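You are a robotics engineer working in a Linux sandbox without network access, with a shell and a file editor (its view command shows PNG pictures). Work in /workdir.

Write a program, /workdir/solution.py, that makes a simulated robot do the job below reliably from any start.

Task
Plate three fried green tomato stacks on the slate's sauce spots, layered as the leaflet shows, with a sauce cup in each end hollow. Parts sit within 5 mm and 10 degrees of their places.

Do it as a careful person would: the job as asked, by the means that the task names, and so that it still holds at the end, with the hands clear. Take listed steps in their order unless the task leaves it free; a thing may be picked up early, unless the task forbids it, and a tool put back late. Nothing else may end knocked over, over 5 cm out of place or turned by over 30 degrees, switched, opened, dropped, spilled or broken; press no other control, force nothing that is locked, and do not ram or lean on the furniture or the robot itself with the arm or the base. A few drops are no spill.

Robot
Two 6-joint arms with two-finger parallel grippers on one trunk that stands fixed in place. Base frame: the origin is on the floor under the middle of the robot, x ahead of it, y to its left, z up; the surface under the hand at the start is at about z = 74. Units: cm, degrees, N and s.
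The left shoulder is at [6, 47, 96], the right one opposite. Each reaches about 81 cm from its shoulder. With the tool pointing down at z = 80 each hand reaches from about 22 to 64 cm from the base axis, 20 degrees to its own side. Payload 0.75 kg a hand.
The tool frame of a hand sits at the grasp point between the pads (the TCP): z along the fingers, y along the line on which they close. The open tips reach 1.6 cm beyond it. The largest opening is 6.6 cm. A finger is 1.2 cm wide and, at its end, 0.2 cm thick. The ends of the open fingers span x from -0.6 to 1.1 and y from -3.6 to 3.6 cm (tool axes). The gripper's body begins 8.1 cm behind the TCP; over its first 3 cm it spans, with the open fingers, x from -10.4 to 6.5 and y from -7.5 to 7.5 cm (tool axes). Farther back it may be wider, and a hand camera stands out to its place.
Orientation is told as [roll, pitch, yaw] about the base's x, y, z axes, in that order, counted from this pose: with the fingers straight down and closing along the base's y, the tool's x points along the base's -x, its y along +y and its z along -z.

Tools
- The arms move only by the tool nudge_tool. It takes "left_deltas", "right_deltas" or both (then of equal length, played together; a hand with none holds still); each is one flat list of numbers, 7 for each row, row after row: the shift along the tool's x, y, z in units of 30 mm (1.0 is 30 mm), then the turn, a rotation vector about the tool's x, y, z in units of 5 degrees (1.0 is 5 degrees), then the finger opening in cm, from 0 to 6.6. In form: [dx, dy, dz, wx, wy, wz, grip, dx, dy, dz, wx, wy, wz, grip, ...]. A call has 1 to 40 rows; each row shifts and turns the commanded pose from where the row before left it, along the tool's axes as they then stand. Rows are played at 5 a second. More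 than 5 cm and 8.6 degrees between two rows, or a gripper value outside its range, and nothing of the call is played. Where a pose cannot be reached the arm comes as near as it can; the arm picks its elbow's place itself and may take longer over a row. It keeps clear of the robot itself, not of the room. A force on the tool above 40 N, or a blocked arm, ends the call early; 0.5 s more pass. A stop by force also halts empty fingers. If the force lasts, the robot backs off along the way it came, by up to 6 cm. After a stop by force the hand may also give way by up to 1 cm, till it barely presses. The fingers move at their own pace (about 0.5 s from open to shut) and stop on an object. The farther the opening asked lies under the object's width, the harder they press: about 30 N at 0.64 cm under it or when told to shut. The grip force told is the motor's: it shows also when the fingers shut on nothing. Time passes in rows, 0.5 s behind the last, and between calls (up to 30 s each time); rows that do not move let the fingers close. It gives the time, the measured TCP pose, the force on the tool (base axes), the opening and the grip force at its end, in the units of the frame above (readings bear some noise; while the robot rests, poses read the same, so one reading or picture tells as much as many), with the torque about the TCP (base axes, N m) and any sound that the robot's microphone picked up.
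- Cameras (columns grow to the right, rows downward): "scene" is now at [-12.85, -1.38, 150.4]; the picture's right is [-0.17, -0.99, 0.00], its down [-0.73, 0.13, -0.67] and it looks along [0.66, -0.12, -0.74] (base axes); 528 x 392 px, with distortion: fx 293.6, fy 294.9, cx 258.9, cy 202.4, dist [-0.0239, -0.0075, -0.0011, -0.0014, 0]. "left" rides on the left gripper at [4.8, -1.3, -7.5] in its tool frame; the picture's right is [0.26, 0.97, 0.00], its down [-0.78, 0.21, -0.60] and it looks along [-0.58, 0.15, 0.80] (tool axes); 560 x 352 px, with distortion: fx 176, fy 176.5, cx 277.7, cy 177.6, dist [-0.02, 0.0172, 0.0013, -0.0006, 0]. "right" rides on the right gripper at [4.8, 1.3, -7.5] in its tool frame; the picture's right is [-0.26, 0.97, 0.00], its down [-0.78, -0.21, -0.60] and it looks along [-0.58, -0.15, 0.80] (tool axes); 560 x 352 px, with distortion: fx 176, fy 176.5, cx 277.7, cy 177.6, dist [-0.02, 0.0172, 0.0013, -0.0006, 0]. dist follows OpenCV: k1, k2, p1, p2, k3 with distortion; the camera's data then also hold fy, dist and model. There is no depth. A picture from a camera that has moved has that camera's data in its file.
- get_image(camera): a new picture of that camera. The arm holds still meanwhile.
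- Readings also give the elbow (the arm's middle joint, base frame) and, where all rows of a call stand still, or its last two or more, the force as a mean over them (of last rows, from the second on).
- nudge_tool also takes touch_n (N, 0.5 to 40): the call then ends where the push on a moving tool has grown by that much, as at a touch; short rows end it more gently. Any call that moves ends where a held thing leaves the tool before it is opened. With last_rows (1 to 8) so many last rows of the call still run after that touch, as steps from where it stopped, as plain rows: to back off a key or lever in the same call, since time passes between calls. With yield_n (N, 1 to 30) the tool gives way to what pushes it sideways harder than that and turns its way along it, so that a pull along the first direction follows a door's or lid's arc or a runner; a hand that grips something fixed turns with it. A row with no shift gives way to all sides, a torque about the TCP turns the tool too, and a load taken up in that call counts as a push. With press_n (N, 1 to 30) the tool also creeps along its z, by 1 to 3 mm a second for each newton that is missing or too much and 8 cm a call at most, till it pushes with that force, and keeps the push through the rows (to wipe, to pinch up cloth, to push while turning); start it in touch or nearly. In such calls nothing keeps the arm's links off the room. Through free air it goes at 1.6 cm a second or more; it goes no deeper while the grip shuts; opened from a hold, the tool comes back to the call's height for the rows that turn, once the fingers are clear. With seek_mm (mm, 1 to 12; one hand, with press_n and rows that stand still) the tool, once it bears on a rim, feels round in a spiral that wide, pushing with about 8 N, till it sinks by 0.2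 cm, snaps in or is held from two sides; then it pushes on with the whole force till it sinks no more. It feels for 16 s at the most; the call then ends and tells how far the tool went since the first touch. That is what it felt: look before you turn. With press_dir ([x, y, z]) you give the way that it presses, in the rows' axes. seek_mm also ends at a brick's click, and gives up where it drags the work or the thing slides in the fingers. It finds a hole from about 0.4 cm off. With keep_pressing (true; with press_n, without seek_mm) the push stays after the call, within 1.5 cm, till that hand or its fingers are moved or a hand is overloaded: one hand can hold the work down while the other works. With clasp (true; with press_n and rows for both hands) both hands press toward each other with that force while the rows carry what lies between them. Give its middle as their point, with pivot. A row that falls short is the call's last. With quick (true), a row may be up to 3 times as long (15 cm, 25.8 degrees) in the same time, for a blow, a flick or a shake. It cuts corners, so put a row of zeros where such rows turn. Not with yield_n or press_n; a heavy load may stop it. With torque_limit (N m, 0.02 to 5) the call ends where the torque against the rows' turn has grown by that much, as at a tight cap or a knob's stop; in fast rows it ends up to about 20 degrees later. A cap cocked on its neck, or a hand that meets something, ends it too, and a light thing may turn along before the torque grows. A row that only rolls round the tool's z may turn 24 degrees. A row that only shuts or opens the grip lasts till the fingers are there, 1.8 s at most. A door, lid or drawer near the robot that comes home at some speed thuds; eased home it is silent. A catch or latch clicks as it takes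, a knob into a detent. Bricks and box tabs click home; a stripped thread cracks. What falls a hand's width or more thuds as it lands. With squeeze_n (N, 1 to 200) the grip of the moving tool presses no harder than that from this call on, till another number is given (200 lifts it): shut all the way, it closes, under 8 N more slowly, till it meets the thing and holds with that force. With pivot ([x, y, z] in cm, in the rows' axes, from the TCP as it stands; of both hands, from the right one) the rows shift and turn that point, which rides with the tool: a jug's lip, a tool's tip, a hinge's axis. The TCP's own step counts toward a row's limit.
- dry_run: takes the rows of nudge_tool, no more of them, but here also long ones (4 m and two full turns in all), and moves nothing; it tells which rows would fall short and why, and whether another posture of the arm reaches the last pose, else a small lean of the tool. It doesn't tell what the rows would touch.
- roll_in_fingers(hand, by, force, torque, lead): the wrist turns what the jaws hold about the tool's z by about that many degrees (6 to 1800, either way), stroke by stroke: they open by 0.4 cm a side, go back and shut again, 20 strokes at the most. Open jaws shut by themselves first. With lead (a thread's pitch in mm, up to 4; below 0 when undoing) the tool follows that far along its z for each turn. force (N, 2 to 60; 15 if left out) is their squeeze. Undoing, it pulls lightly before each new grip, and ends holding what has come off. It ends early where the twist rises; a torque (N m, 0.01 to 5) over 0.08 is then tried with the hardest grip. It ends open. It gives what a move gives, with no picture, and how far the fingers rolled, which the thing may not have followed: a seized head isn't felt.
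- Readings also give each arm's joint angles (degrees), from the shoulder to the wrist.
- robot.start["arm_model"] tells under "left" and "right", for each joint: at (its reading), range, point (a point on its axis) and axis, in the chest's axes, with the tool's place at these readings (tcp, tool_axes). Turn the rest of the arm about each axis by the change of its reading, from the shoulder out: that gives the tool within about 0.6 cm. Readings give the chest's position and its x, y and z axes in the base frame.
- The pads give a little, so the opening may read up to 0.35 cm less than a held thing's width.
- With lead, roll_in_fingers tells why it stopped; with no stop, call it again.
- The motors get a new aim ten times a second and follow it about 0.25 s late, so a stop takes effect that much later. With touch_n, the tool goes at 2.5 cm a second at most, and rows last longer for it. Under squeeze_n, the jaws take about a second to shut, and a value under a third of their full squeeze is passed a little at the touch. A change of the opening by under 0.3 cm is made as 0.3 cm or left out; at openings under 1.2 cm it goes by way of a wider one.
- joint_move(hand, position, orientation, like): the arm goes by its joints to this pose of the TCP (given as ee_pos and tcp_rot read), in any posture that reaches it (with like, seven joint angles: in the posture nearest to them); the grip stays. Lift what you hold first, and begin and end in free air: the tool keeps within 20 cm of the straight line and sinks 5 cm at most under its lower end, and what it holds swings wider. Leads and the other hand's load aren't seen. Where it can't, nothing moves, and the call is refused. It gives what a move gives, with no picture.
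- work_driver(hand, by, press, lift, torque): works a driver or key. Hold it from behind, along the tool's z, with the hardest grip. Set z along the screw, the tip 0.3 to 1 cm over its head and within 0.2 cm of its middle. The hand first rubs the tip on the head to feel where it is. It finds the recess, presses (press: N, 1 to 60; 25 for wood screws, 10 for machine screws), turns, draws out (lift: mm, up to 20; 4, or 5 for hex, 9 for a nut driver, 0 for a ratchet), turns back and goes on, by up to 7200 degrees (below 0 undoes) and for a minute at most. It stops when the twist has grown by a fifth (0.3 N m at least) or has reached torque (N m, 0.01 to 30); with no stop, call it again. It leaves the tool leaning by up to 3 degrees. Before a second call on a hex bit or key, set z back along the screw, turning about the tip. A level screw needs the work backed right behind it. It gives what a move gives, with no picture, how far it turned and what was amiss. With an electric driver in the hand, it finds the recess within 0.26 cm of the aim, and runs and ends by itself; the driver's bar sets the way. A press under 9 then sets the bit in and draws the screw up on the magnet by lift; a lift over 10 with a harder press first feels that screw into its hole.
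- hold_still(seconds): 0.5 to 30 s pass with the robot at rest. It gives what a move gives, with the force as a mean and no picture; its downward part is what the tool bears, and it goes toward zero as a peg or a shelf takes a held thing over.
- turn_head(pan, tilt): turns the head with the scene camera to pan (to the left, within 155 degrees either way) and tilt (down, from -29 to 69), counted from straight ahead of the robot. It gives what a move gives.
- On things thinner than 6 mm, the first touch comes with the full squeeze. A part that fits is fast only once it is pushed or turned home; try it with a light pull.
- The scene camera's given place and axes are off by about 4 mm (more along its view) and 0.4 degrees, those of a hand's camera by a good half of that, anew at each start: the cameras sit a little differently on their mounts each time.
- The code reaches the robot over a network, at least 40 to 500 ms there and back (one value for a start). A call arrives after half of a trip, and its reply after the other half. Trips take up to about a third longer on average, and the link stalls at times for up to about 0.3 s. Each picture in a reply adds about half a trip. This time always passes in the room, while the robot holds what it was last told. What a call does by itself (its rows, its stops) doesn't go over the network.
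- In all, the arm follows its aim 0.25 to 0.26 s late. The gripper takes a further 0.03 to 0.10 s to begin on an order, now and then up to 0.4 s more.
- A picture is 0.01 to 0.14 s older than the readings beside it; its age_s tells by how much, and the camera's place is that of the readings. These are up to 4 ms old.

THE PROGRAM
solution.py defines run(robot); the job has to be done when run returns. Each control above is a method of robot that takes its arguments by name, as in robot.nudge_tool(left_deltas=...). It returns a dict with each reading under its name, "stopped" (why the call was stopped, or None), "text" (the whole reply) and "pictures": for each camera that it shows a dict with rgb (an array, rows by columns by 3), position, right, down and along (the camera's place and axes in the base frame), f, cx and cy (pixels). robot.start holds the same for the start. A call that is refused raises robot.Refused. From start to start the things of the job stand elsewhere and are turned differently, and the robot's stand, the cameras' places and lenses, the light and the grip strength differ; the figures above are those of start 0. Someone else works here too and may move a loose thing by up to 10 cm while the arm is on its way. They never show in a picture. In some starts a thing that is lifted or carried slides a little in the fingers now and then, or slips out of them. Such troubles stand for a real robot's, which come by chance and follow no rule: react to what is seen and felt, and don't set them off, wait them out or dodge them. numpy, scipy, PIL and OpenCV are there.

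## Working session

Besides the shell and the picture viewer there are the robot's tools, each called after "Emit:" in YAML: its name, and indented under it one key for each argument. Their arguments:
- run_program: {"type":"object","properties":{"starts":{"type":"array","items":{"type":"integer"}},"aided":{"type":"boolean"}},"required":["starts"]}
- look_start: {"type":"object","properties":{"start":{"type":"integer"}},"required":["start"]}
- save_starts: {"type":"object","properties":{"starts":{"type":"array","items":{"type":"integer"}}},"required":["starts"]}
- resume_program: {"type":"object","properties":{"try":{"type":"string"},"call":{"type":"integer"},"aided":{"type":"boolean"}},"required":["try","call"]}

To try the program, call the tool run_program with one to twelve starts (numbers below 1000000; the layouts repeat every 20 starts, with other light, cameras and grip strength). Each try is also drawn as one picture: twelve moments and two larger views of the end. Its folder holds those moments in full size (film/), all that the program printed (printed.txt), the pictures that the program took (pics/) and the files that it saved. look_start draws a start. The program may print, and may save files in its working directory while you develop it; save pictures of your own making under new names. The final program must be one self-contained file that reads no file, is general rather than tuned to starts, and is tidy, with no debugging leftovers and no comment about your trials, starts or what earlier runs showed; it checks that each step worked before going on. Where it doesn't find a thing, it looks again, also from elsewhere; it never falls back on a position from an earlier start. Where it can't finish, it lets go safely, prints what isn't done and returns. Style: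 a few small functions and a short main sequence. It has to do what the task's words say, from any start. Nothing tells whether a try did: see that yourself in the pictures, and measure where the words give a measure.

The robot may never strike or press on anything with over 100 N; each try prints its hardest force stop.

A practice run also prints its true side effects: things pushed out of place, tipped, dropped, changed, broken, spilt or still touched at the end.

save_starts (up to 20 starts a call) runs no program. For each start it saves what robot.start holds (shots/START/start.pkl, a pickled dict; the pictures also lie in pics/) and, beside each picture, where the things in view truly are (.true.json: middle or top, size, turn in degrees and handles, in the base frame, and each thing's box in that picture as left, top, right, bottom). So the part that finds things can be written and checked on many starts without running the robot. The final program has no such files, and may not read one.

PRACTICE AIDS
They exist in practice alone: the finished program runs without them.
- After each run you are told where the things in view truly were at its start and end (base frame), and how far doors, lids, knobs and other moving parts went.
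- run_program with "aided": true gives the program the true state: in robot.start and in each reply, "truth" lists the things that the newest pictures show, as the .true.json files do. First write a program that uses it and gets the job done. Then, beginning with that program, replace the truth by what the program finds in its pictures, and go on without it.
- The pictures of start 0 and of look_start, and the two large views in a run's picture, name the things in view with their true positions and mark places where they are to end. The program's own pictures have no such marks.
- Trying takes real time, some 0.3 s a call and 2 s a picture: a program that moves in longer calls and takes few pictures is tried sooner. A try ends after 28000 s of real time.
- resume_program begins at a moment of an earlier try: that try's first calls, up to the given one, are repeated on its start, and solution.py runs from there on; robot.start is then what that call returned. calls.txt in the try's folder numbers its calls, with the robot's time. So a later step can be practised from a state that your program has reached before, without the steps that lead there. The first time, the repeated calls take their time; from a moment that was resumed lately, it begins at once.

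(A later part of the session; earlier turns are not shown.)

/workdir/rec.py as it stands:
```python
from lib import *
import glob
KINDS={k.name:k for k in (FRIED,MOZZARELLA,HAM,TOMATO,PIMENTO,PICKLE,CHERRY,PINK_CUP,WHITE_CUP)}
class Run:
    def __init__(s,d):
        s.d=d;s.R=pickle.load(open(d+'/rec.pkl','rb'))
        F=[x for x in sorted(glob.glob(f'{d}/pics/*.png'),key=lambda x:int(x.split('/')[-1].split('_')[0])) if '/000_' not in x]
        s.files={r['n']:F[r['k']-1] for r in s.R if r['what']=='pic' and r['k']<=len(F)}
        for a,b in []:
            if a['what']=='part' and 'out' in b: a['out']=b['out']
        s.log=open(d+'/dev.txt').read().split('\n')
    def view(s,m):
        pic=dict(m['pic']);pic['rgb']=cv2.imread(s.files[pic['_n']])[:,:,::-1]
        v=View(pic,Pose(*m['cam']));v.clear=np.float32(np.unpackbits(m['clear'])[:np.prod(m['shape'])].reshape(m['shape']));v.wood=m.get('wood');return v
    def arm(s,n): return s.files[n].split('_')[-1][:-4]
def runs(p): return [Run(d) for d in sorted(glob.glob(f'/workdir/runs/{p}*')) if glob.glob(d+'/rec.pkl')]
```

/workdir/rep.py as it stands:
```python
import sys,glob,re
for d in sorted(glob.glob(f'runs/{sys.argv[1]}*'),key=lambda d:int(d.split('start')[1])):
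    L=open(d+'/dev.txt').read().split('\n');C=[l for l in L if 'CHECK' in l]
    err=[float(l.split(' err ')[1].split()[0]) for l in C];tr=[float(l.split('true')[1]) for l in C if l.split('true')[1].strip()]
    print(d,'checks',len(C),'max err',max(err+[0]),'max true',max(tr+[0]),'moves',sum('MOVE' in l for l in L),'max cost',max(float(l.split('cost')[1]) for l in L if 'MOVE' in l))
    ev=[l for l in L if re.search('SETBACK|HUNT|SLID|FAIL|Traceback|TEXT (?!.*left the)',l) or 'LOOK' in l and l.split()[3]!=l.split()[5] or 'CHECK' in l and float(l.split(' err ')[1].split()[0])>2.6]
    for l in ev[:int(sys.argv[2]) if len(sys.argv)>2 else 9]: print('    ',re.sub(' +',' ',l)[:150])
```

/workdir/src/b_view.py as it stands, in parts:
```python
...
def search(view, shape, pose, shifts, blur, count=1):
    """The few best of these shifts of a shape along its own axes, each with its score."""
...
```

Emit:
run_program:
  starts: [110,111,112,113,114,115,116,117,118,119,129,130]

```text
start 110: the program ran to its end; ended at 823 s after 497 calls; force stops 0; side effects: none; picture: runs/038_start110/film.png
truly, at the start (base frame, cm): slate platter middle [48.6, 5.5, 74.8], turned -93.0 degrees; fried green tomato middle [60.0, 44.0, 75.1], turned -90.0 degrees; mozzarella round middle [58.4, -23.0, 74.9], turned -42.0 degrees; red tomato slice middle [49.5, -29.3, 74.9], turned 5.0 degrees; fried green tomato middle [60.0, 35.0, 75.1], turned 51.0 degrees; pickle chip middle [49.4, -47.2, 74.5], turned -141.0 degrees; fried green tomato middle [53.4, 44.0, 75.1], turned 145.0 degrees; ham round middle [49.4, -23.1, 74.9], turned -167.0 degrees; pimento cheese round middle [58.5, -29.2, 74.9], turned -120.0 degrees; fried green tomato middle [53.4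, 35.0, 75.1], turned -74.0 degrees; yellow cherry tomato half middle [58.1, -44.3, 74.9], turned 7.0 degrees; fried green tomato middle [46.8, 44.0, 75.1], turned 20.0 degrees; mozzarella round middle [40.6, -35.6, 74.9], turned 68.0 degrees; red tomato slice middle [40.4, -23.2, 74.9], turned 115.0 degrees; fried green tomato middle [46.8, 35.0, 75.1], turned 161.0 degrees; pickle chip middle [40.5, -29.4, 74.9], turned -151.0 degrees
truly, at the end (base frame, cm): slate platter middle [48.6, 5.5, 74.8], turned -93.0 degrees; fried green tomato middle [48.0, -4.0, 76.3], turned -171.0 degrees; mozzarella round middle [48.0, -4.1, 77.5], turned -57.0 degrees; red tomato slice middle [49.2, 15.0, 78.6], turned 14.0 degrees; fried green tomato middle [48.9, 5.3, 79.9], turned 34.0 degrees; pickle chip middle [49.2, 14.9, 81.1], turned -22.0 degrees; fried green tomato middle [48.2, -4.0, 79.9], turned 53.0 degrees; ham round middle [48.5, 5.5, 77.5], turned 162.0 degrees; pimento cheese round middle [48.7, 5.5, 78.6], turned -50.0 degrees; fried green tomato middle [48.7, 5.5, 76.3], turned -82.0 degrees; yellow cherry tomato half middle [48.6, 5.5, 81.4], turned 10.0 degrees; fried green tomato middle [49.1, 15.0, 79.9], turned 10.0 degrees; mozzarella round middle [49.2, 15.0, 77.5], turned 28.0 degrees; red tomato slice middle [48.1, -4.1, 78.6], turned 88.0 degrees; fried green tomato middle [49.2, 14.9, 76.3], turned 152.0 degrees; pickle chip middle [48.1, -4.1, 81.1], turned -78.0 degrees
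Done.

start 111: the program ran to its end; ended at 751 s after 441 calls; force stops 0; side effects: none; picture: runs/038_start111/film.png
truly, at the start (base frame, cm): slate platter middle [42.0, 0.3, 74.8], turned -93.0 degrees; fried green tomato middle [50.4, 39.7, 75.1], turned -91.0 degrees; mozzarella round middle [49.0, -28.3, 74.9], turned -43.0 degrees; red tomato slice middle [40.0, -34.5, 74.9], turned 4.0 degrees; fried green tomato middle [50.2, 30.7, 75.1], turned 50.0 degrees; pickle chip middle [40.0, -49.4, 74.5], turned -80.0 degrees; fried green tomato middle [43.8, 39.8, 75.1], turned 144.0 degrees; ham round middle [40.0, -28.3, 74.9], turned -168.0 degrees; pimento cheese round middle [49.0, -34.5, 74.9], turned -121.0 degrees; fried green tomato middle [43.6, 30.8, 75.1], turned -75.0 degrees; yellow cherry tomato half middle [51.7, -48.5, 74.9], turned 171.0 degrees; fried green tomato middle [37.2, 39.9, 75.1], turned 19.0 degrees; mozzarella round middle [31.0, -40.7, 74.9], turned 67.0 degrees; red tomato slice middle [31.0, -28.3, 74.9], turned 114.0 degrees; fried green tomato middle [37.0, 30.9, 75.1], turned 160.0 degrees; pickle chip middle [31.0, -34.5, 74.9], turned -152.0 degrees
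truly, at the end (base frame, cm): slate platter middle [42.0, 0.3, 74.8], turned -93.0 degrees; fried green tomato middle [42.0, 0.2, 79.9], turned -156.0 degrees; mozzarella round middle [41.3, -9.3, 77.5], turned -53.0 degrees; red tomato slice middle [42.6, 9.8, 78.6], turned 119.0 degrees; fried green tomato middle [41.4, -9.2, 79.9], turned -31.0 degrees; pickle chip middle [42.4, 9.6, 81.1], turned 60.0 degrees; fried green tomato middle [42.1, 0.2, 76.3], turned 55.0 degrees; ham round middle [42.0, 0.3, 77.5], turned 156.0 degrees; pimento cheese round middle [42.1, 0.4, 78.6], turned -50.0 degrees; fried green tomato middle [41.5, -9.1, 76.3], turned -170.0 degrees; yellow cherry tomato half middle [42.0, 0.2, 81.4], turned 180.0 degrees; fried green tomato middle [42.5, 9.7, 79.9], turned 2.0 degrees; mozzarella round middle [42.6, 9.7, 77.5], turned 18.0 degrees; fried green tomato middle [42.5, 9.8, 76.3], turned 144.0 degrees; pickle chip middle [41.5, -9.2, 81.1], turned -152.0 degrees; pink sauce cup middle [43.0, 18.1, 76.8], turned -130.0 degrees
Done.

start 112: the program ran to its end; ended at 824 s after 478 calls; force stops 0; side effects: stacks tomato02 broken; picture: runs/038_start112/film.png
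truly, at the start (base frame, cm): slate platter middle [44.0, -4.7, 74.8], turned -91.0 degrees; fried green tomato middle [54.7, 33.7, 75.1], turned -93.0 degrees; mozzarella round middle [54.0, -33.3, 74.9], turned -43.0 degrees; red tomato slice middle [45.0, -39.5, 74.9], turned 4.0 degrees; fried green tomato middle [54.3, 24.7, 75.1], turned 48.0 degrees; pickle chip middle [56.1, -57.7, 74.5], turned 90.0 degrees; fried green tomato middle [48.1, 34.0, 75.1], turned 142.0 degrees; ham round middle [45.0, -33.3, 74.9], turned -168.0 degrees; pimento cheese round middle [54.0, -39.5, 74.9], turned -121.0 degrees; fried green tomato middle [47.7, 25.0, 75.1], turned -77.0 degrees; yellow cherry tomato half middle [44.8, -61.2, 74.9], turned -130.0 degrees; fried green tomato middle [41.5, 34.3, 75.1], turned 17.0 degrees; mozzarella round middle [36.0, -45.7, 74.9], turned 67.0 degrees; red tomato slice middle [36.0, -33.3, 74.9], turned 114.0 degrees; fried green tomato middle [41.1, 25.3, 75.1], turned 158.0 degrees; pickle chip middle [36.0, -39.5, 74.9], turned -152.0 degrees
truly, at the end (base frame, cm): slate platter middle [44.0, -4.7, 74.8], turned -91.0 degrees; fried green tomato middle [44.1, -4.6, 76.3], turned -172.0 degrees; mozzarella round middle [44.2, 4.7, 77.5], turned -39.0 degrees; red tomato slice middle [44.1, 4.7, 78.6], turned 110.0 degrees; fried green tomato middle [43.9, -4.6, 79.9], turned 23.0 degrees; pickle chip middle [44.3, 4.7, 81.1], turned 113.0 degrees; fried green tomato middle [43.8, -14.3, 76.3], turned 171.0 degrees; ham round middle [44.1, -4.6, 77.5], turned 158.0 degrees; pimento cheese round middle [44.1, -4.7, 78.6], turned -77.0 degrees; fried green tomato middle [44.3, 4.7, 76.3], turned -86.0 degrees; yellow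 cherry tomato half middle [43.9, -4.8, 81.4], turned -10.0 degrees; fried green tomato middle [43.8, -14.3, 79.9], turned 45.0 degrees; mozzarella round middle [43.8, -14.2, 77.5], turned 37.0 degrees; red tomato slice middle [43.8, -14.2, 78.6], turned 98.0 degrees; fried green tomato middle [44.2, 4.6, 79.9], turned 74.0 degrees; pickle chip middle [43.8, -14.2, 81.1], turned -137.0 degrees
Setback: the right arm was stopped: stopped in row 6 (right hand): the held thing left the tool; the commanded pose is now the measured one
Done.

start 113: the program ran to its end; ended at 1124 s after 564 calls; force stops 0; side effects: none; picture: runs/038_start113/film.png
truly, at the start (base frame, cm): slate platter middle [46.1, 9.5, 74.8], turned -90.0 degrees; fried green tomato middle [54.5, 47.8, 75.1], turned -93.0 degrees; mozzarella round middle [54.0, -18.3, 74.9], turned -43.0 degrees; red tomato slice middle [45.0, -24.5, 74.9], turned 4.0 degrees; fried green tomato middle [54.1, 38.8, 75.1], turned 48.0 degrees; pickle chip middle [38.2, -41.6, 74.5], turned -123.0 degrees; fried green tomato middle [47.9, 48.1, 75.1], turned 142.0 degrees; ham round middle [45.0, -18.3, 74.9], turned -168.0 degrees; pimento cheese round middle [54.0, -24.5, 74.9], turned -121.0 degrees; fried green tomato middle [47.5, 39.1, 75.1], turned -77.0 degrees; yellow cherry tomato half middle [52.1, -41.3, 74.9], turned 72.0 degrees; fried green tomato middle [41.3, 48.4, 75.1], turned 17.0 degrees; mozzarella round middle [36.0, -30.7, 74.9], turned 67.0 degrees; red tomato slice middle [36.0, -18.3, 74.9], turned 114.0 degrees; fried green tomato middle [40.9, 39.4, 75.1], turned 158.0 degrees; pickle chip middle [36.0, -24.5, 74.9], turned -152.0 degrees
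truly, at the end (base frame, cm): slate platter middle [46.1, 9.5, 74.8], turned -90.0 degrees; fried green tomato middle [46.1, 19.0, 79.9], turned -153.0 degrees; red tomato slice middle [46.1, 19.0, 78.6], turned 6.0 degrees; fried green tomato middle [46.1, 9.5, 79.9], turned -17.0 degrees; pickle chip middle [46.1, 0.0, 81.1], turned -8.0 degrees; fried green tomato middle [46.0, 0.2, 79.9], turned 139.0 degrees; ham round middle [46.1, 9.5, 77.5], turned 136.0 degrees; pimento cheese round middle [46.2, 9.4, 78.6], turned -97.0 degrees; fried green tomato middle [46.1, 0.0, 76.3], turned -86.0 degrees; yellow cherry tomato half middle [46.0, 9.7, 81.4], turned 143.0 degrees; fried green tomato middle [46.1, 19.0, 76.3], turned 13.0 degrees; mozzarella round middle [46.2, 19.0, 77.5], turned -1.0 degrees; red tomato slice middle [46.1, 0.1, 78.6], turned 95.0 degrees; fried green tomato middle [46.0, 9.4, 76.3], turned 153.0 degrees; pickle chip middle [46.0, 19.0, 81.1], turned -92.0 degrees; pink sauce cup middle [46.0, 27.4, 76.8], turned -146.0 degrees
Done.

start 114: the program ran to its end; ended at 991 s after 521 calls; force stops 0; side effects: none; picture: runs/038_start114/film.png
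truly, at the start (base frame, cm): slate platter middle [48.1, 0.4, 74.8], turned -85.0 degrees; fried green tomato middle [55.0, 39.0, 75.1], turned -90.0 degrees; mozzarella round middle [54.3, -29.0, 74.9], turned -41.0 degrees; red tomato slice middle [45.5, -35.5, 74.9], turned 6.0 degrees; fried green tomato middle [55.0, 30.0, 75.1], turned 51.0 degrees; pickle chip middle [54.2, -53.7, 74.5], turned -108.0 degrees; fried green tomato middle [48.4, 39.0, 75.1], turned 145.0 degrees; ham round middle [45.3, -29.3, 74.9], turned -166.0 degrees; pimento cheese round middle [54.5, -35.2, 74.9], turned -119.0 degrees; fried green tomato middle [48.4, 30.0, 75.1], turned -74.0 degrees; yellow cherry tomato half middle [51.1, -58.9, 74.9], turned 100.0 degrees; fried green tomato middle [41.8, 39.0, 75.1], turned 20.0 degrees; mozzarella round middle [36.7, -42.0, 74.9], turned 69.0 degrees; red tomato slice middle [36.3, -29.6, 74.9], turned 116.0 degrees; fried green tomato middle [41.8, 30.0, 75.1], turned 161.0 degrees; pickle chip middle [36.5, -35.8, 74.9], turned -150.0 degrees
truly, at the end (base frame, cm): slate platter middle [48.1, 0.4, 74.8], turned -85.0 degrees; fried green tomato middle [48.0, 0.4, 76.3], turned -155.0 degrees; red tomato slice middle [47.2, 9.9, 78.6], turned 61.0 degrees; fried green tomato middle [48.1, 0.4, 79.9], turned 31.0 degrees; pickle chip middle [47.2, 9.8, 81.1], turned -46.0 degrees; fried green tomato middle [49.0, -9.0, 76.3], turned 120.0 degrees; ham round middle [48.1, 0.5, 77.5], turned 160.0 degrees; pimento cheese round middle [48.1, 0.5, 78.6], turned -44.0 degrees; fried green tomato middle [49.0, -9.1, 79.9], turned 180.0 degrees; yellow cherry tomato half middle [47.8, 0.3, 81.4], turned -124.0 degrees; fried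 green tomato middle [47.2, 9.9, 76.3], turned 15.0 degrees; mozzarella round middle [47.2, 9.9, 77.5], turned 20.0 degrees; red tomato slice middle [49.0, -9.1, 78.6], turned -19.0 degrees; fried green tomato middle [47.2, 9.8, 79.9], turned 160.0 degrees; pickle chip middle [49.0, -9.1, 81.1], turned -65.0 degrees; pink sauce cup middle [46.5, 18.2, 76.8], turned -125.0 degrees
Done.

start 115: the program ran to its end; ended at 1033 s after 549 calls; force stops 0; side effects: none; picture: runs/038_start115/film.png
truly, at the start (base frame, cm): slate platter middle [45.9, 0.0, 74.8], turned -87.0 degrees; fried green tomato middle [53.0, 39.7, 75.1], turned -91.0 degrees; mozzarella round middle [49.0, -28.3, 74.9], turned -43.0 degrees; red tomato slice middle [40.0, -34.5, 74.9], turned 4.0 degrees; fried green tomato middle [52.8, 30.7, 75.1], turned 50.0 degrees; pickle chip middle [45.6, -49.3, 74.5], turned 51.0 degrees; fried green tomato middle [46.4, 39.8, 75.1], turned 144.0 degrees; ham round middle [40.0, -28.3, 74.9], turned -168.0 degrees; pimento cheese round middle [49.0, -34.5, 74.9], turned -121.0 degrees; fried green tomato middle [46.2, 30.8, 75.1], turned -75.0 degrees; yellow cherry tomato half middle [43.7, -56.6, 74.9], turned -91.0 degrees; fried green tomato middle [39.8, 40.0, 75.1], turned 19.0 degrees; mozzarella round middle [31.0, -40.7, 74.9], turned 67.0 degrees; red tomato slice middle [31.0, -28.3, 74.9], turned 114.0 degrees; fried green tomato middle [39.6, 31.0, 75.1], turned 160.0 degrees; pickle chip middle [31.0, -34.5, 74.9], turned -152.0 degrees
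truly, at the end (base frame, cm): slate platter middle [45.9, 0.0, 74.8], turned -87.0 degrees; fried green tomato middle [45.9, 0.0, 76.3], turned -167.0 degrees; red tomato slice middle [45.6, 9.4, 78.6], turned 56.0 degrees; fried green tomato middle [45.5, 9.5, 79.9], turned 40.0 degrees; pickle chip middle [45.4, 9.4, 81.1], turned -169.0 degrees; fried green tomato middle [46.4, -9.5, 76.3], turned 145.0 degrees; ham round middle [46.0, 0.1, 77.5], turned 157.0 degrees; pimento cheese round middle [46.0, 0.0, 78.6], turned -47.0 degrees; fried green tomato middle [45.9, 0.0, 79.9], turned -170.0 degrees; yellow cherry tomato half middle [45.9, 0.0, 81.4], turned 35.0 degrees; fried green tomato middle [45.5, 9.5, 76.3], turned 13.0 degrees; mozzarella round middle [45.5, 9.4, 77.5], turned 41.0 degrees; red tomato slice middle [46.3, -9.6, 78.6], turned 104.0 degrees; fried green tomato middle [46.4, -9.4, 79.9], turned 130.0 degrees; pickle chip middle [46.3, -9.5, 81.1], turned -121.0 degrees; pink sauce cup middle [45.0, 17.8, 76.8], turned -128.0 degrees
Done.

start 116: the program ran to its end; ended at 916 s after 507 calls; force stops 0; side effects: none; picture: runs/038_start116/film.png
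truly, at the start (base frame, cm): slate platter middle [44.9, 4.5, 74.8], turned -86.0 degrees; fried green tomato middle [52.0, 44.0, 75.1], turned -97.0 degrees; mozzarella round middle [49.0, -23.3, 74.9], turned -43.0 degrees; red tomato slice middle [40.0, -29.5, 74.9], turned 4.0 degrees; fried green tomato middle [50.9, 35.1, 75.1], turned 44.0 degrees; pickle chip middle [51.4, -51.4, 74.5], turned -171.0 degrees; fried green tomato middle [45.4, 44.8, 75.1], turned 138.0 degrees; ham round middle [40.0, -23.3, 74.9], turned -168.0 degrees; pimento cheese round middle [49.0, -29.5, 74.9], turned -121.0 degrees; fried green tomato middle [44.3, 35.9, 75.1], turned -81.0 degrees; yellow cherry tomato half middle [46.1, -46.4, 74.9], turned 21.0 degrees; fried green tomato middle [38.9, 45.6, 75.1], turned 13.0 degrees; mozzarella round middle [31.0, -35.7, 74.9], turned 67.0 degrees; red tomato slice middle [31.0, -23.3, 74.9], turned 114.0 degrees; fried green tomato middle [37.8, 36.7, 75.1], turned 154.0 degrees; pickle chip middle [31.0, -29.5, 74.9], turned -152.0 degrees
truly, at the end (base frame, cm): slate platter middle [44.9, 4.5, 74.8], turned -86.0 degrees; fried green tomato middle [45.5, -5.0, 79.9], turned -102.0 degrees; mozzarella round middle [44.3, 13.9, 77.5], turned -18.0 degrees; red tomato slice middle [44.3, 13.9, 78.6], turned 61.0 degrees; fried green tomato middle [45.5, -4.9, 76.3], turned -32.0 degrees; pickle chip middle [44.2, 13.9, 81.1], turned -7.0 degrees; fried green tomato middle [44.4, 13.9, 76.3], turned 133.0 degrees; ham round middle [45.0, 4.6, 77.5], turned 161.0 degrees; pimento cheese round middle [45.0, 4.6, 78.6], turned -41.0 degrees; fried green tomato middle [44.9, 4.5, 76.3], turned -82.0 degrees; yellow cherry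 tomato half middle [44.8, 4.3, 81.4], turned 15.0 degrees; fried green tomato middle [45.0, 4.5, 79.9], turned 128.0 degrees; mozzarella round middle [45.5, -5.1, 77.5], turned -64.0 degrees; red tomato slice middle [45.6, -5.1, 78.6], turned 103.0 degrees; fried green tomato middle [44.2, 14.0, 79.9], turned 154.0 degrees; pickle chip middle [45.5, -5.1, 81.1], turned 176.0 degrees
Setback: the pickle is not where it was expected
Done.

start 117: the program ran to its end; ended at 935 s after 499 calls; force stops 0; side effects: none; picture: runs/038_start117/film.png
truly, at the start (base frame, cm): slate platter middle [44.5, 0.1, 74.8], turned -90.0 degrees; fried green tomato middle [53.0, 39.2, 75.1], turned -90.0 degrees; mozzarella round middle [55.5, -27.3, 74.9], turned -43.0 degrees; red tomato slice middle [46.5, -33.5, 74.9], turned 4.0 degrees; fried green tomato middle [53.1, 30.2, 75.1], turned 51.0 degrees; pickle chip middle [42.4, -51.9, 74.5], turned 143.0 degrees; fried green tomato middle [46.4, 39.2, 75.1], turned 145.0 degrees; ham round middle [46.5, -27.3, 74.9], turned -168.0 degrees; pimento cheese round middle [55.5, -33.5, 74.9], turned -121.0 degrees; fried green tomato middle [46.5, 30.2, 75.1], turned -74.0 degrees; yellow cherry tomato half middle [55.9, -49.7, 74.9], turned 120.0 degrees; fried green tomato middle [39.8, 39.2, 75.1], turned 20.0 degrees; mozzarella round middle [37.5, -39.7, 74.9], turned 67.0 degrees; red tomato slice middle [37.5, -27.3, 74.9], turned 114.0 degrees; fried green tomato middle [39.9, 30.2, 75.1], turned 161.0 degrees; pickle chip middle [37.5, -33.5, 74.9], turned -152.0 degrees
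truly, at the end (base frame, cm): slate platter middle [44.5, 0.1, 74.8], turned -90.0 degrees; fried green tomato middle [44.6, 0.2, 76.3], turned -154.0 degrees; mozzarella round middle [44.4, -9.5, 77.5], turned -58.0 degrees; red tomato slice middle [44.5, 9.5, 78.6], turned 114.0 degrees; fried green tomato middle [44.7, 0.1, 79.9], turned 31.0 degrees; pickle chip middle [44.5, -9.3, 81.1], turned -169.0 degrees; fried green tomato middle [44.5, -9.3, 76.3], turned 50.0 degrees; ham round middle [44.5, 0.1, 77.5], turned 162.0 degrees; pimento cheese round middle [44.5, 0.1, 78.6], turned -82.0 degrees; fried green tomato middle [44.4, -9.4, 79.9], turned -170.0 degrees; yellow cherry tomato half middle [44.5, 0.0, 81.4], turned 160.0 degrees; fried green tomato middle [44.7, 9.7, 76.3], turned 6.0 degrees; mozzarella round middle [44.6, 9.6, 77.5], turned 3.0 degrees; red tomato slice middle [44.5, -9.3, 78.6], turned 157.0 degrees; fried green tomato middle [44.6, 9.6, 79.9], turned 153.0 degrees; pickle chip middle [44.6, 9.6, 81.1], turned -61.0 degrees
Setback: the pickle is not where it was expected
Setback: the cherry tomato half is not where it was expected
Setback: no cherry tomato half is to be found
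Done.

start 118: the program ran to its end; ended at 833 s after 501 calls; force stops 0; side effects: none; picture: runs/038_start118/film.png
truly, at the start (base frame, cm): slate platter middle [34.2, 15.3, 74.8], turned -98.0 degrees; fried green tomato middle [50.0, 54.0, 75.1], turned -90.0 degrees; mozzarella round middle [49.0, -13.3, 74.9], turned -43.0 degrees; red tomato slice middle [40.0, -19.5, 74.9], turned 4.0 degrees; fried green tomato middle [50.0, 45.0, 75.1], turned 51.0 degrees; pickle chip middle [47.4, -35.2, 74.5], turned 104.0 degrees; fried green tomato middle [43.4, 54.0, 75.1], turned 145.0 degrees; ham round middle [40.0, -13.3, 74.9], turned -168.0 degrees; pimento cheese round middle [49.0, -19.5, 74.9], turned -121.0 degrees; fried green tomato middle [43.4, 45.0, 75.1], turned -74.0 degrees; yellow cherry tomato half middle [39.9, -35.0, 74.9], turned -113.0 degrees; fried green tomato middle [36.8, 54.0, 75.1], turned 20.0 degrees; mozzarella round middle [31.0, -25.7, 74.9], turned 67.0 degrees; red tomato slice middle [31.0, -13.3, 74.9], turned 114.0 degrees; fried green tomato middle [36.8, 45.0, 75.1], turned 161.0 degrees; pickle chip middle [31.0, -19.5, 74.9], turned -152.0 degrees
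truly, at the end (base frame, cm): slate platter middle [34.2, 15.3, 74.8], turned -98.0 degrees; fried green tomato middle [35.5, 24.7, 79.9], turned -146.0 degrees; mozzarella round middle [35.5, 24.7, 77.5], turned 8.0 degrees; red tomato slice middle [35.6, 24.5, 78.6], turned 120.0 degrees; fried green tomato middle [35.6, 24.6, 76.3], turned -19.0 degrees; pickle chip middle [35.4, 24.7, 81.1], turned 55.0 degrees; fried green tomato middle [32.9, 5.9, 79.9], turned 136.0 degrees; ham round middle [34.2, 15.2, 77.5], turned 172.0 degrees; pimento cheese round middle [34.1, 15.3, 78.6], turned -42.0 degrees; fried green tomato middle [32.9, 5.9, 76.3], turned -168.0 degrees; yellow cherry tomato half middle [34.2, 15.1, 81.4], turned 33.0 degrees; fried green tomato middle [34.1, 15.3, 79.9], turned 0.0 degrees; red tomato slice middle [32.8, 6.0, 78.6], turned 119.0 degrees; fried green tomato middle [34.2, 15.2, 76.3], turned 61.0 degrees; pickle chip middle [32.8, 5.9, 81.1], turned -92.0 degrees; pink sauce cup middle [36.7, 33.0, 76.8], turned -165.0 degrees
Setback: the pickle is not where it was expected
Done.

start 119: the program ran to its end; ended at 849 s after 469 calls; force stops 0; side effects: none; picture: runs/038_start119/film.png
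truly, at the start (base frame, cm): slate platter middle [45.6, 0.2, 74.8], turned 85.0 degrees; fried green tomato middle [55.2, 39.4, 75.1], turned -91.0 degrees; mozzarella round middle [53.3, -28.2, 74.9], turned -45.0 degrees; red tomato slice middle [44.2, -34.2, 74.9], turned 2.0 degrees; fried green tomato middle [55.0, 30.4, 75.1], turned 50.0 degrees; pickle chip middle [56.8, -54.5, 74.5], turned -138.0 degrees; fried green tomato middle [48.6, 39.5, 75.1], turned 144.0 degrees; ham round middle [44.4, -28.0, 74.9], turned -170.0 degrees; pimento cheese round middle [53.2, -34.4, 74.9], turned -123.0 degrees; fried green tomato middle [48.4, 30.5, 75.1], turned -75.0 degrees; yellow cherry tomato half middle [44.9, -49.2, 74.9], turned -76.0 degrees; fried green tomato middle [42.0, 39.7, 75.1], turned 19.0 degrees; mozzarella round middle [35.0, -40.1, 74.9], turned 65.0 degrees; red tomato slice middle [35.4, -27.7, 74.9], turned 112.0 degrees; fried green tomato middle [41.8, 30.7, 75.1], turned 160.0 degrees; pickle chip middle [35.2, -33.9, 74.9], turned -154.0 degrees
truly, at the end (base frame, cm): slate platter middle [45.6, 0.2, 74.8], turned 85.0 degrees; fried green tomato middle [45.6, 0.3, 76.3], turned -154.0 degrees; red tomato slice middle [46.6, 9.7, 78.6], turned 11.0 degrees; fried green tomato middle [46.4, 9.7, 79.9], turned 35.0 degrees; pickle chip middle [46.3, 9.6, 81.1], turned -19.0 degrees; fried green tomato middle [44.9, -9.1, 76.3], turned 53.0 degrees; ham round middle [45.7, 0.3, 77.5], turned 160.0 degrees; pimento cheese round middle [45.7, 0.2, 78.6], turned -69.0 degrees; fried green tomato middle [44.8, -9.1, 79.9], turned -171.0 degrees; yellow cherry tomato half middle [45.7, 0.2, 81.4], turned -85.0 degrees; fried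 green tomato middle [46.4, 9.6, 76.3], turned 3.0 degrees; mozzarella round middle [46.4, 9.7, 77.5], turned 1.0 degrees; fried green tomato middle [45.6, 0.3, 79.9], turned 74.0 degrees; pickle chip middle [44.9, -9.2, 81.1], turned -113.0 degrees; pink sauce cup middle [44.1, -17.6, 76.8], turned -95.0 degrees; white sauce cup middle [47.0, 18.0, 76.8], turned -146.0 degrees
Done.

start 129: the program ran to its end; ended at 918 s after 496 calls; force stops 0; side effects: none; picture: runs/038_start129/film.png
truly, at the start (base frame, cm): slate platter middle [45.0, 5.2, 74.8], turned -85.0 degrees; fried green tomato middle [50.0, 44.0, 75.1], turned -90.0 degrees; mozzarella round middle [49.1, -22.8, 74.9], turned -43.0 degrees; red tomato slice middle [40.2, -29.1, 74.9], turned 4.0 degrees; fried green tomato middle [50.0, 35.0, 75.1], turned 51.0 degrees; pickle chip middle [39.2, -47.2, 74.5], turned 141.0 degrees; fried green tomato middle [43.4, 44.0, 75.1], turned 145.0 degrees; ham round middle [40.1, -22.9, 74.9], turned -168.0 degrees; pimento cheese round middle [49.2, -29.0, 74.9], turned -121.0 degrees; fried green tomato middle [43.4, 35.0, 75.1], turned -74.0 degrees; yellow cherry tomato half middle [33.3, -45.7, 74.9], turned 61.0 degrees; fried green tomato middle [36.8, 44.0, 75.1], turned 20.0 degrees; mozzarella round middle [31.2, -35.4, 74.9], turned 67.0 degrees; red tomato slice middle [31.1, -23.0, 74.9], turned 114.0 degrees; fried green tomato middle [36.8, 35.0, 75.1], turned 161.0 degrees; pickle chip middle [31.2, -29.2, 74.9], turned -152.0 degrees
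truly, at the end (base frame, cm): slate platter middle [45.0, 5.2, 74.8], turned -85.0 degrees; fried green tomato middle [44.1, 14.6, 79.9], turned -140.0 degrees; mozzarella round middle [45.7, -4.3, 77.5], turned -57.0 degrees; red tomato slice middle [44.2, 14.7, 78.6], turned 66.0 degrees; fried green tomato middle [45.7, -4.2, 79.9], turned -23.0 degrees; pickle chip middle [44.2, 14.6, 81.1], turned -115.0 degrees; fried green tomato middle [45.0, 5.2, 76.3], turned 59.0 degrees; ham round middle [44.9, 5.3, 77.5], turned 157.0 degrees; pimento cheese round middle [44.9, 5.3, 78.6], turned -41.0 degrees; fried green tomato middle [45.6, -4.1, 76.3], turned -165.0 degrees; yellow cherry tomato half middle [45.0, 5.2, 81.4], turned -162.0 degrees; fried green tomato middle [44.2, 14.7, 76.3], turned 9.0 degrees; mozzarella round middle [44.3, 14.7, 77.5], turned 59.0 degrees; red tomato slice middle [45.8, -4.2, 78.6], turned 104.0 degrees; fried green tomato middle [45.0, 5.3, 79.9], turned 172.0 degrees; pickle chip middle [45.7, -4.3, 81.1], turned -67.0 degrees
Done.

start 130: the program ran to its end; ended at 857 s after 504 calls; force stops 0; side effects: none; picture: runs/038_start130/film.png
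truly, at the start (base frame, cm): slate platter middle [48.6, 5.5, 74.8], turned -93.0 degrees; fried green tomato middle [60.0, 44.0, 75.1], turned -90.0 degrees; mozzarella round middle [58.4, -23.0, 74.9], turned -42.0 degrees; red tomato slice middle [49.5, -29.3, 74.9], turned 5.0 degrees; fried green tomato middle [60.0, 35.0, 75.1], turned 51.0 degrees; pickle chip middle [49.4, -47.2, 74.5], turned -141.0 degrees; fried green tomato middle [53.4, 44.0, 75.1], turned 145.0 degrees; ham round middle [49.4, -23.1, 74.9], turned -167.0 degrees; pimento cheese round middle [58.5, -29.2, 74.9], turned -120.0 degrees; fried green tomato middle [53.4, 35.0, 75.1], turned -74.0 degrees; yellow cherry tomato half middle [58.1, -44.3, 74.9], turned 7.0 degrees; fried green tomato middle [46.8, 44.0, 75.1], turned 20.0 degrees; mozzarella round middle [40.6, -35.6, 74.9], turned 68.0 degrees; red tomato slice middle [40.4, -23.2, 74.9], turned 115.0 degrees; fried green tomato middle [46.8, 35.0, 75.1], turned 161.0 degrees; pickle chip middle [40.5, -29.4, 74.9], turned -151.0 degrees
truly, at the end (base frame, cm): slate platter middle [48.6, 5.5, 74.8], turned -93.0 degrees; fried green tomato middle [48.1, -4.1, 79.9], turned -159.0 degrees; red tomato slice middle [49.1, 14.9, 78.6], turned -4.0 degrees; fried green tomato middle [49.2, 14.9, 79.9], turned 29.0 degrees; pickle chip middle [49.2, 14.9, 81.1], turned -11.0 degrees; fried green tomato middle [48.0, -4.0, 76.3], turned 59.0 degrees; ham round middle [48.6, 5.5, 77.5], turned 163.0 degrees; pimento cheese round middle [48.6, 5.6, 78.6], turned -50.0 degrees; fried green tomato middle [48.7, 5.4, 76.3], turned -85.0 degrees; yellow cherry tomato half middle [48.6, 5.4, 81.4], turned 11.0 degrees; fried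 green tomato middle [49.1, 15.0, 76.3], turned 9.0 degrees; mozzarella round middle [49.3, 15.0, 77.5], turned 98.0 degrees; red tomato slice middle [48.1, -4.2, 78.6], turned 93.0 degrees; fried green tomato middle [48.7, 5.5, 79.9], turned 155.0 degrees; pickle chip middle [48.1, -4.0, 81.1], turned -78.0 degrees; pink sauce cup middle [49.7, 23.2, 76.8], turned -134.0 degrees
Done.
```

```bash
cd /workdir; python3 rep.py 038 12; grep -n -B12 -A25 "left the tool; .* {}" runs/038_start112/dev.txt | cut -c1-150
```

```text
runs/038_start110 checks 17 max err 2.3 max true 0 moves 21 max cost 4.6
     [294 494] load SLID [-1.4 -0.4 -3.6] axis [-0.2 0.2] w 5.22
     [296 496] load SLID [-2.1 -0.5 -3.1] axis [0.6 0.2] w 5.22
     [298 498] load SLID [-1.5 -0.3 -3.7] axis [0.7 0.1] w 5.22
runs/038_start111 checks 17 max err 2.6 max true 0 moves 19 max cost 6.3
runs/038_start112 checks 17 max err 2.0 max true 0 moves 21 max cost 4.0
     [378 652] SETBACK the right arm was stopped: stopped in row 6 (right hand): the held thing left the tool; the commanded pose is now the measured one
     [387 667] HUNT pickle [ 36. -39.32 76.73] -> (array([ 35.95, -39.32, 74.81]), 0)
runs/038_start113 checks 17 max err 2.7 max true 0 moves 24 max cost 5.2
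     [114 233] load SLID [ 0.2 -0.3 -3.8] axis [-0.8 0.1] w 4.68
     [118 239] load SLID [ 0.2 -0.3 -3.8] axis [-1. 0.] w 4.68
     [333 665] load SLID [1.1 0.6 3.6] axis [-0.2 -0. ] w 5.34
     [336 669] CHECK fried 3 l lean 14 w 5.34 held [-1.5 1.3 1.7] end [-2.7 0.4 0.4] err 2.7 true 
runs/038_start114 checks 17 max err 1.8 max true 0 moves 23 max cost 10.7
runs/038_start115 checks 17 max err 1.7 max true 0 moves 23 max cost 5.1
runs/038_start116 checks 18 max err 2.9 max true 0 moves 22 max cost 5.2
     [396 718] CHECK cherry 2 r lean 26 w 2.72 held [ 1.4 -0. 2.5] end [ 2.9 -0.1 0.2] err 2.9 true 
     [423 760] SETBACK the pickle is not where it was expected
     [423 760] part FAIL pickle [ 31.39 -29.09 74.37] sup [0.] 
runs/038_start117 checks 17 max err 1.4 max true 0 moves 22 max cost 7.8
     [313 568] SETBACK the pickle is not where it was expected
     [313 568] part FAIL pickle [ 55.72 -49.53 74. ] sup [0.38] 
     [364 662] SETBACK the cherry tomato half is not where it was expected
     [364 662] part FAIL cherry tomato half [ 42.05 -51.76 74. ] sup [0.56 0.38 0.75 0.23 0.83] 
     [370 674] SETBACK the cherry tomato half is not where it was expected
     [370 674] part FAIL cherry tomato half [ 42.05 -51.76 74.65] sup [0.92 0.92 0.92 0.92] 
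     [372 678] HUNT cherry tomato half [ 42.05 -51.76 74. ] ->
     [374 684] SETBACK the cherry tomato half is not where it was expected
     [374 684] part FAIL cherry tomato half [44.82 0.3 77.89] sup [0.55 0.66 0.57 0.64] 
     [376 690] HUNT cherry tomato half [44.82 0.3 80.46] ->
     [378 694] SETBACK the cherry tomato half is not where it was expected
     [378 694] part FAIL cherry tomato half [ 42.05 -51.76 74.65] sup [0.9 0.9 0.9 0.88] 
runs/038_start118 checks 18 max err 3.3 max true 0 moves 21 max cost 5.8
     [401 669] CHECK cherry 2 r lean 30 w 2.69 held [-0.2 -0.7 -0.8] end [ 2.9 -1.7 -0.3] err 3.3 true 
     [429 713] SETBACK the pickle is not where it was expected
     [429 713] part FAIL pickle [ 31.89 -19.64 74.42] sup [0. 0. 0. 0. 0.] 
runs/038_start119 checks 17 max err 2.1 max true 0 moves 21 max cost 7.6
runs/038_start129 checks 17 max err 2.3 max true 0 moves 21 max cost 4.5
runs/038_start130 checks 17 max err 2.2 max true 0 moves 21 max cost 5.6
     [210 368] load SLID [-3.2 -0.3 -1.5] axis [-2.3 -0. ] w 4.75
     [212 370] load SLID [-3.2 -0.3 -1.5] axis [-2.3 -0.1] w 4.75
     [215 373] load SLID [-3.2 -0.3 -1.6] axis [-2.7 -0.1] w 4.76
324-[364 628]    part cherry [44.13 -4.64 80.45] d_mm [ 1.   0.2 -0.2] tilt [ 0.2 -0.3] sup 0.81 
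325-[364 628]    load  [ 0.5 -0.6  0.1] axis [0.1 0.1] w 2.81
326-[364 628]    slate d_mm [-0. -0.  0. -0. -0.  0.] errors [ 0.8  0.1  0.1 -2.4  0.1  0.9  0.2  0.3  0.1] sup 1.0
327-[365 629]    grip 4.3 -> 4.32 moved [0.3 0.1 0.5]
328-[367 631]    slate d_mm [-0.2 -0.   0.2 -0.   0.1 -0.1] errors [ 0.8  0.1  0.1 -2.3  0.2  1.   0.2  0.3  0.1] sup 1.0
329-[367 631]    part cherry [44.11 -4.66 80.45] d_mm [ 0.4 -0.7 -0.1] tilt [0.2 0.1] sup 0.9 
330-[367 631] CHECK cherry 2 r lean 8 w 2.81 held [-0.3 -0.7  0.2] end [-0.3 -0.8 -0.1] err 0.8 true 
331-[371 639] LOOK 3 of 3 slate [44.07 -4.59 74.  ]
332-[371 639] MOVE pickle right [ 35.79 -39.49  74.37] -> 3 [ 43.81 -14.08  80.48] lean 0 yaws 5 40 cost 0.2
333-[373 643]    part pickle [ 36.   -39.39  74.41] d_mm [2.1 1.  0.4] tilt [ 0.4 -0. ] sup 0.84 
334-[375 646]    part pickle [ 36.   -39.34  74.38] d_mm [-0.1  0.5 -0.4] tilt [0.4 0.1] sup 0.94 
335-[377 650]    grip 0 -> 2.94 moved [-0.2 -0.4  0.1]
336:[378 652] TEXT nudge_tool stopped in row 6 (right hand): the held thing left the tool; the commanded pose is now the measured one {}
337-[378 652] SETBACK the right arm was stopped: stopped in row 6 (right hand): the held thing left the tool; the commanded pose is now the measured o
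338-[380 654]    grip 0 -> 0.0 moved [0.9 0.4 1.1]
339-[383 658] LOOK 3 of 3 slate [44.07 -4.59 74.  ]
340-[385 662]    part pickle [ 35.92 -39.29  74.81] d_mm [-0.8  0.4 -0.3] tilt [ 1.6 -2. ] sup 0.67 
341-[387 667] HUNT pickle [ 36.   -39.32  76.73] -> (array([ 35.95, -39.32,  74.81]), 0)
342-[387 667] MOVE pickle right [ 35.95 -39.32  74.81] -> 3 [ 43.81 -14.08  80.48] lean 0 yaws 25 40 cost 0.1
343-[389 672]    grip 4.5 -> 4.4 moved [ 0.1 -0.   0.1]
344-[390 673]    grip 4.2 -> 4.0 moved [ 0.2 -0.7  0.1]
345-[391 674]    grip 4.5 -> 4.51 moved [0.1 0.2 0.1]
346-[392 674]    part pickle [ 36.03 -39.37  74.56] d_mm [ 0.8 -0.5 -2.5] tilt [0.2 0.2] sup 0.87 
347-[394 677]    part pickle [ 36.04 -39.33  74.39] d_mm [ 0.   0.4 -1.7] tilt [0.5 0. ] sup 0.98 
348-[395 679]    trim [-2.9 -0.5  3.4] -> [-0.5  0.1 -0.1] calls 1
349-[397 682]    grip 0 -> 2.94 moved [ 0.3  0.7 -0.1]
350-[399 684]    part pickle [ 36.11 -39.26  76.6 ] d_mm [ 0.5 -0.3 -1.5] tilt [ 0.4 -0. ] sup 0.84 
351-[399 684]    load  [-0.  -0.5 -0.8] axis [ 0.6 -0.1] w 2.94
352-[401 689]    part pickle [ 43.96 -14.31  82.71] d_mm [ 0.4 -0.3 -1.1] tilt [0.4 0.2] sup 0.92 
353-[401 689]    load  [-0.2 -0.4 -0.6] axis [ 0.6 -0.1] w 2.94
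354-[401 689]    slate d_mm [-0.2  0.   0.1  0.   0.1 -0. ] errors [ 0.8  0.1  0.  -2.3  0.3  1.   0.2  0.3  0.1] sup 0.97
355-[403 691]    part pickle [ 43.93 -14.15  80.92] d_mm [ 0.8  0.  -2.2] tilt [-0.2 -0.2] sup 0.94 
356-[403 691]    load  [ 0.1 -0.4 -1.2] axis [ 0.2 -0. ] w 2.94
357-[403 691]    slate d_mm [-0.1 -0.1 -0.1 -0.  -0.   0.1] errors [ 0.8  0.1  0.1 -2.3  0.3  0.9  0.2  0.3  0.1] sup 0.98
358-[405 694]    trim [ 0.6 -1.1  0.8] -> [-0.7 -0.1  1.5] calls 2
359-[408 700]    trim [-0.7 -0.1  5. ] -> [-0.   0.2  2. ] calls 3
360-[409 700]    part pickle [ 43.85 -14.06  80.65] d_mm [ 0.8  0.1 -2.2] tilt [-0.3 -0.7] sup 0.96 
361-[409 700]    load  [ 0.1 -0.3 -1.2] axis [ 0.4 -0.1] w 2.94
```

```bash
cd /workdir && grep -A16 "MOVE red" runs/038_start112/dev.txt | grep "MOVE\|grip\|load" | cut -c1-140; cat > gw.py <<'E'
import sys,glob,re,collections,numpy as np
D=collections.defaultdict(list)
for p in sys.argv[1:]:
  for d in sorted(glob.glob(f'runs/{p}*/dev.txt')):
    k=None
    for l in open(d):
        if 'MOVE' in l:k=' '.join(l.split('MOVE ')[1].split()[:1])+' '+('L' if ' left ' in l else 'R')
        m=re.search(r'grip 0 -> ([\d.]+)',l)
        if m and float(m[1])>1:D[k[:-2]].append((float(m[1]),d.split('/')[1][-3:]))
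for k,v in D.items():
    w=np.array([x[0] for x in v]);h=collections.Counter(np.round(w*20)/20);print(k,len(w),sorted((float(a),b) for a,b in h.items()),sorted(v)[:4])
E
python3 gw.py 037 038; cat dent.py
```

```text
[158 280] MOVE red tomato right [ 44.83 -39.45  74.37] -> 1 [44.33  4.91 78.02] lean 25 yaws -50 55 cost 2.5
[164 292]    grip 0 -> 4.75 moved [-0.2 -0.6  0.2]
[166 294]    load  [ 0.3 -0.3 -0.6] axis [0.4 0.3] w 4.19
[168 301]    load  [-0.1 -0.1 -0.3] axis [0.5 0.2] w 4.16
[170 303]    load  [-0.2 -0.1 -0.2] axis [0.6 0.1] w 4.16
[172 305]    load  [-0.1 -0.1 -0.3] axis [0.6 0.1] w 4.16
[173 307]    grip 6.6 -> 6.59 moved [0.3 0.9 1. ]
[203 356] MOVE red tomato right [ 35.84 -33.26  74.37] -> 3 [ 43.81 -14.08  78.02] lean 0 yaws 65 45 cost 1.7
[210 369]    grip 0 -> 5.1 moved [-0.1 -0.1  0.1]
[212 370]    load  [-1.2  0.  -0.9] axis [-2.8  0.2] w 4.89
[214 375]    load  [-1.4  0.1 -0.8] axis [-2.9  0.2] w 4.89
[216 377]    load  [-1.4  0.1 -0.8] axis [-2.9  0.2] w 4.89
[218 379]    load  [-1.4 -0.  -0.7] axis [-2.6  0.2] w 4.89
fried 142 [(5.05, 3), (5.1, 9), (5.15, 18), (5.2, 14), (5.25, 9), (5.3, 9), (5.35, 41), (5.4, 14), (5.45, 25)] [(5.07, '100'), (5.07, '102'), (5.07, '115'), (5.08, '119')]
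mozzarella 65 [(4.55, 3), (4.6, 3), (4.65, 3), (4.7, 6), (4.75, 13), (4.8, 26), (4.85, 7), (4.9, 4)] [(4.54, '111'), (4.56, '102'), (4.56, '113'), (4.6, '113')]
ham 25 [(4.85, 3), (4.9, 2), (4.95, 2), (5.0, 2), (5.05, 13), (5.1, 3)] [(4.85, '108'), (4.86, '110'), (4.86, '116'), (4.88, '103')]
red 61 [(4.5, 1), (4.55, 1), (4.65, 3), (4.7, 4), (4.75, 8), (4.8, 13), (4.85, 7), (4.9, 6), (4.95, 2), (5.0, 4), (5.05, 4), (5.1, 4), (5.15, 4)] [(4.51, '103'), (4.56, '115'), (4.63, '116'), (4.63, '116')]
pimento 26 [(4.7, 2), (4.75, 8), (4.8, 7), (4.85, 7), (4.9, 2)] [(4.69, '107'), (4.71, '102'), (4.74, '100'), (4.75, '109')]
pickle 64 [(2.55, 2), (2.6, 2), (2.65, 3), (2.7, 2), (2.75, 3), (2.8, 1), (2.85, 1), (2.9, 6), (2.95, 21), (3.0, 18), (3.05, 5)] [(2.55, '105'), (2.56, '101'), (2.58, '116'), (2.61, '113')]
cherry 29 [(2.55, 1), (2.6, 1), (2.65, 2), (2.7, 4), (2.75, 10), (2.8, 8), (2.85, 2), (2.9, 1)] [(2.53, '129'), (2.6, '116'), (2.64, '118'), (2.67, '102')]
pink 24 [(5.25, 1), (5.3, 9), (5.35, 13), (5.4, 1)] [(5.27, '115'), (5.28, '109'), (5.28, '119'), (5.29, '103')]
white 39 [(5.25, 3), (5.3, 21), (5.35, 15)] [(5.26, '110'), (5.26, '110'), (5.27, '115'), (5.28, '109')]
from rec import *
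import sys,re
def squash_of(view,kind,pose):
    # fit the part's ellipse axes (x and y scale) at a fixed height
    best=[]
    for sq in np.arange(0.78,1.05,0.01):
        shape=part_shape(kind,sq)
        p,sup=fit(view,shape,pose,kind.height*UP,(0.5,0.5,0.3,1,1,0.01),(4,3,2,2,2))
        v=view.within(p);X,T,w=shape(v.camera.p);miss,st,_=v.edges(X,T,2)
        best.append((-(st*np.exp(-0.5*(miss/0.5)**2)).sum(),sq))
    return min(best)[1]
for r in sum((runs(a) for a in sys.argv[1:]),[]):
    out={}
    for l in r.log:
        if 'CHECK' not in l: continue
        n=int(l[1:].split()[0]);w=float(l.split(' w ')[1].split()[0])
        p=[x for x in r.R if x['what']=='part' and x['view']['pic']['_n']==n and 'out' in x]
        if not p: continue
        p=p[-1];kind=KINDS[p['kind']]
        if kind in CUPS: continue
        sq=squash_of(r.view(p['view']),kind,Pose(*p['out']))
        out.setdefault(kind.name[:4],[]).append(f"{round(100-100*sq)}"+(f"({w})" if kind in (PICKLE,TOMATO) else ''))
    print(r.d.split('/')[-1],*[k+':'+','.join(v) for k,v in out.items()],flush=True)
```

```bash
cd /workdir && grep "MOVE\|HUNT\|SETBACK\|LOOK\|CHECK" runs/038_start117/dev.txt | sed -n '/\[30[0-9] /,$p' | cut -c1-140
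```

```text
[304 551] CHECK fried  1 l lean 0 w 5.26 held [-0.   0.6  0.5] end [-0.2  0.5  0.3] err 0.5 true 
[308 559] LOOK 5 of 5 slate [44.82  0.3  74.  ]
[308 559] MOVE pickle right [ 55.72 -49.53  74.  ] -> 1 [44.96  9.8  80.48] lean 30 yaws 45 55 cost 7.7
[313 568] SETBACK the pickle is not where it was expected
[317 575] LOOK 5 of 5 slate [44.82  0.3  74.  ]
[317 575] MOVE pickle right [ 37.39 -33.39  74.37] -> None [32.  0. 74.] lean 0 yaws 5 85 cost 3.1
[336 614] LOOK 5 of 5 slate [44.82  0.3  74.  ]
[336 614] MOVE pickle left [31.41  0.2  74.  ] -> 1 [44.96  9.8  80.48] lean 0 yaws -55 -45 cost 0.0
[358 648] CHECK pickle 1 l lean 1 w 3.0 held [-0.3  0.5  0.5] end [-0.6  0.1  0.6] err 0.6 true 
[362 657] LOOK 4 of 4 slate [44.82  0.3  74.  ]
[362 657] MOVE cherry tomato half right [ 42.05 -51.76  74.  ] -> 2 [44.82  0.3  80.46] lean 14 yaws 60 50 cost 1.0
[364 662] SETBACK the cherry tomato half is not where it was expected
[368 670] LOOK 4 of 4 slate [44.82  0.3  74.  ]
[370 674] SETBACK the cherry tomato half is not where it was expected
[372 678] HUNT cherry tomato half [ 42.05 -51.76  74.  ] ->
[374 684] SETBACK the cherry tomato half is not where it was expected
[376 690] HUNT cherry tomato half [44.82  0.3  80.46] ->
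[378 694] SETBACK the cherry tomato half is not where it was expected
[380 698] HUNT cherry tomato half [ 42.05 -51.76  74.  ] ->
[382 703] SETBACK the cherry tomato half is not where it was expected
[384 710] HUNT cherry tomato half [44.96  9.8  75.56] ->
[386 715] SETBACK the cherry tomato half is not where it was expected
[388 722] HUNT cherry tomato half [44.82  0.3  75.56] ->
[390 727] SETBACK the cherry tomato half is not where it was expected
[392 733] HUNT cherry tomato half [44.68 -9.2  75.56] ->
[392 733] SETBACK no cherry tomato half is to be found
[393 733] LOOK 4 of 4 slate [44.82  0.3  74.  ]
[393 733] MOVE cherry tomato half right [ 56.21 -49.86  74.  ] -> 2 [44.82  0.3  80.46] lean 14 yaws 10 50 cost 0.5
[411 768] CHECK cherry 2 r lean 14 w 2.83 held [ 0.8 -0.6  1.1] end [ 0.2 -0.6  0.1] err 0.6 true 
[415 777] LOOK 3 of 3 slate [44.82  0.3  74.  ]
[415 777] MOVE pickle right [ 42.16 -51.74  74.  ] -> 3 [44.68 -9.2  80.48] lean 0 yaws -5 45 cost 0.0
[434 808] CHECK pickle 3 r lean 2 w 2.93 held [-0.1  0.1  1.2] end [0.3 0.3 0.1] err 0.4 true 
[438 816] LOOK 2 of 2 slate [44.82  0.3  74.  ]
[438 816] MOVE white sauce cup left [33.68 39.74 74.37] -> None [32.  0. 74.] lean 0 yaws -45 -65 cost 3.2
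[454 854] LOOK 2 of 2 slate [44.82  0.3  74.  ]
[454 854] MOVE white sauce cup right [31.95  0.1  74.  ] -> 4 [ 44.56 -17.5   75.15] lean 0 yaws 65 70 cost 0.0
[474 889] CHECK white  4 r lean 0 w 5.33 held [-0.6  0.9  1.7] end [-0.6  0.7 -0.6] err 0.9 true 
[478 897] LOOK 1 of 1 slate [44.82  0.3  74.  ]
[478 897] MOVE pink sauce cup left [33.48 30.56 74.37] -> 0 [45.08 18.1  75.15] lean 0 yaws -30 -70 cost 0.0
[496 927] CHECK pink s 0 l lean 1 w 5.3 held [0.5 0.3 1.7] end [ 0.1  0.6 -0.4] err 0.6 true 
```

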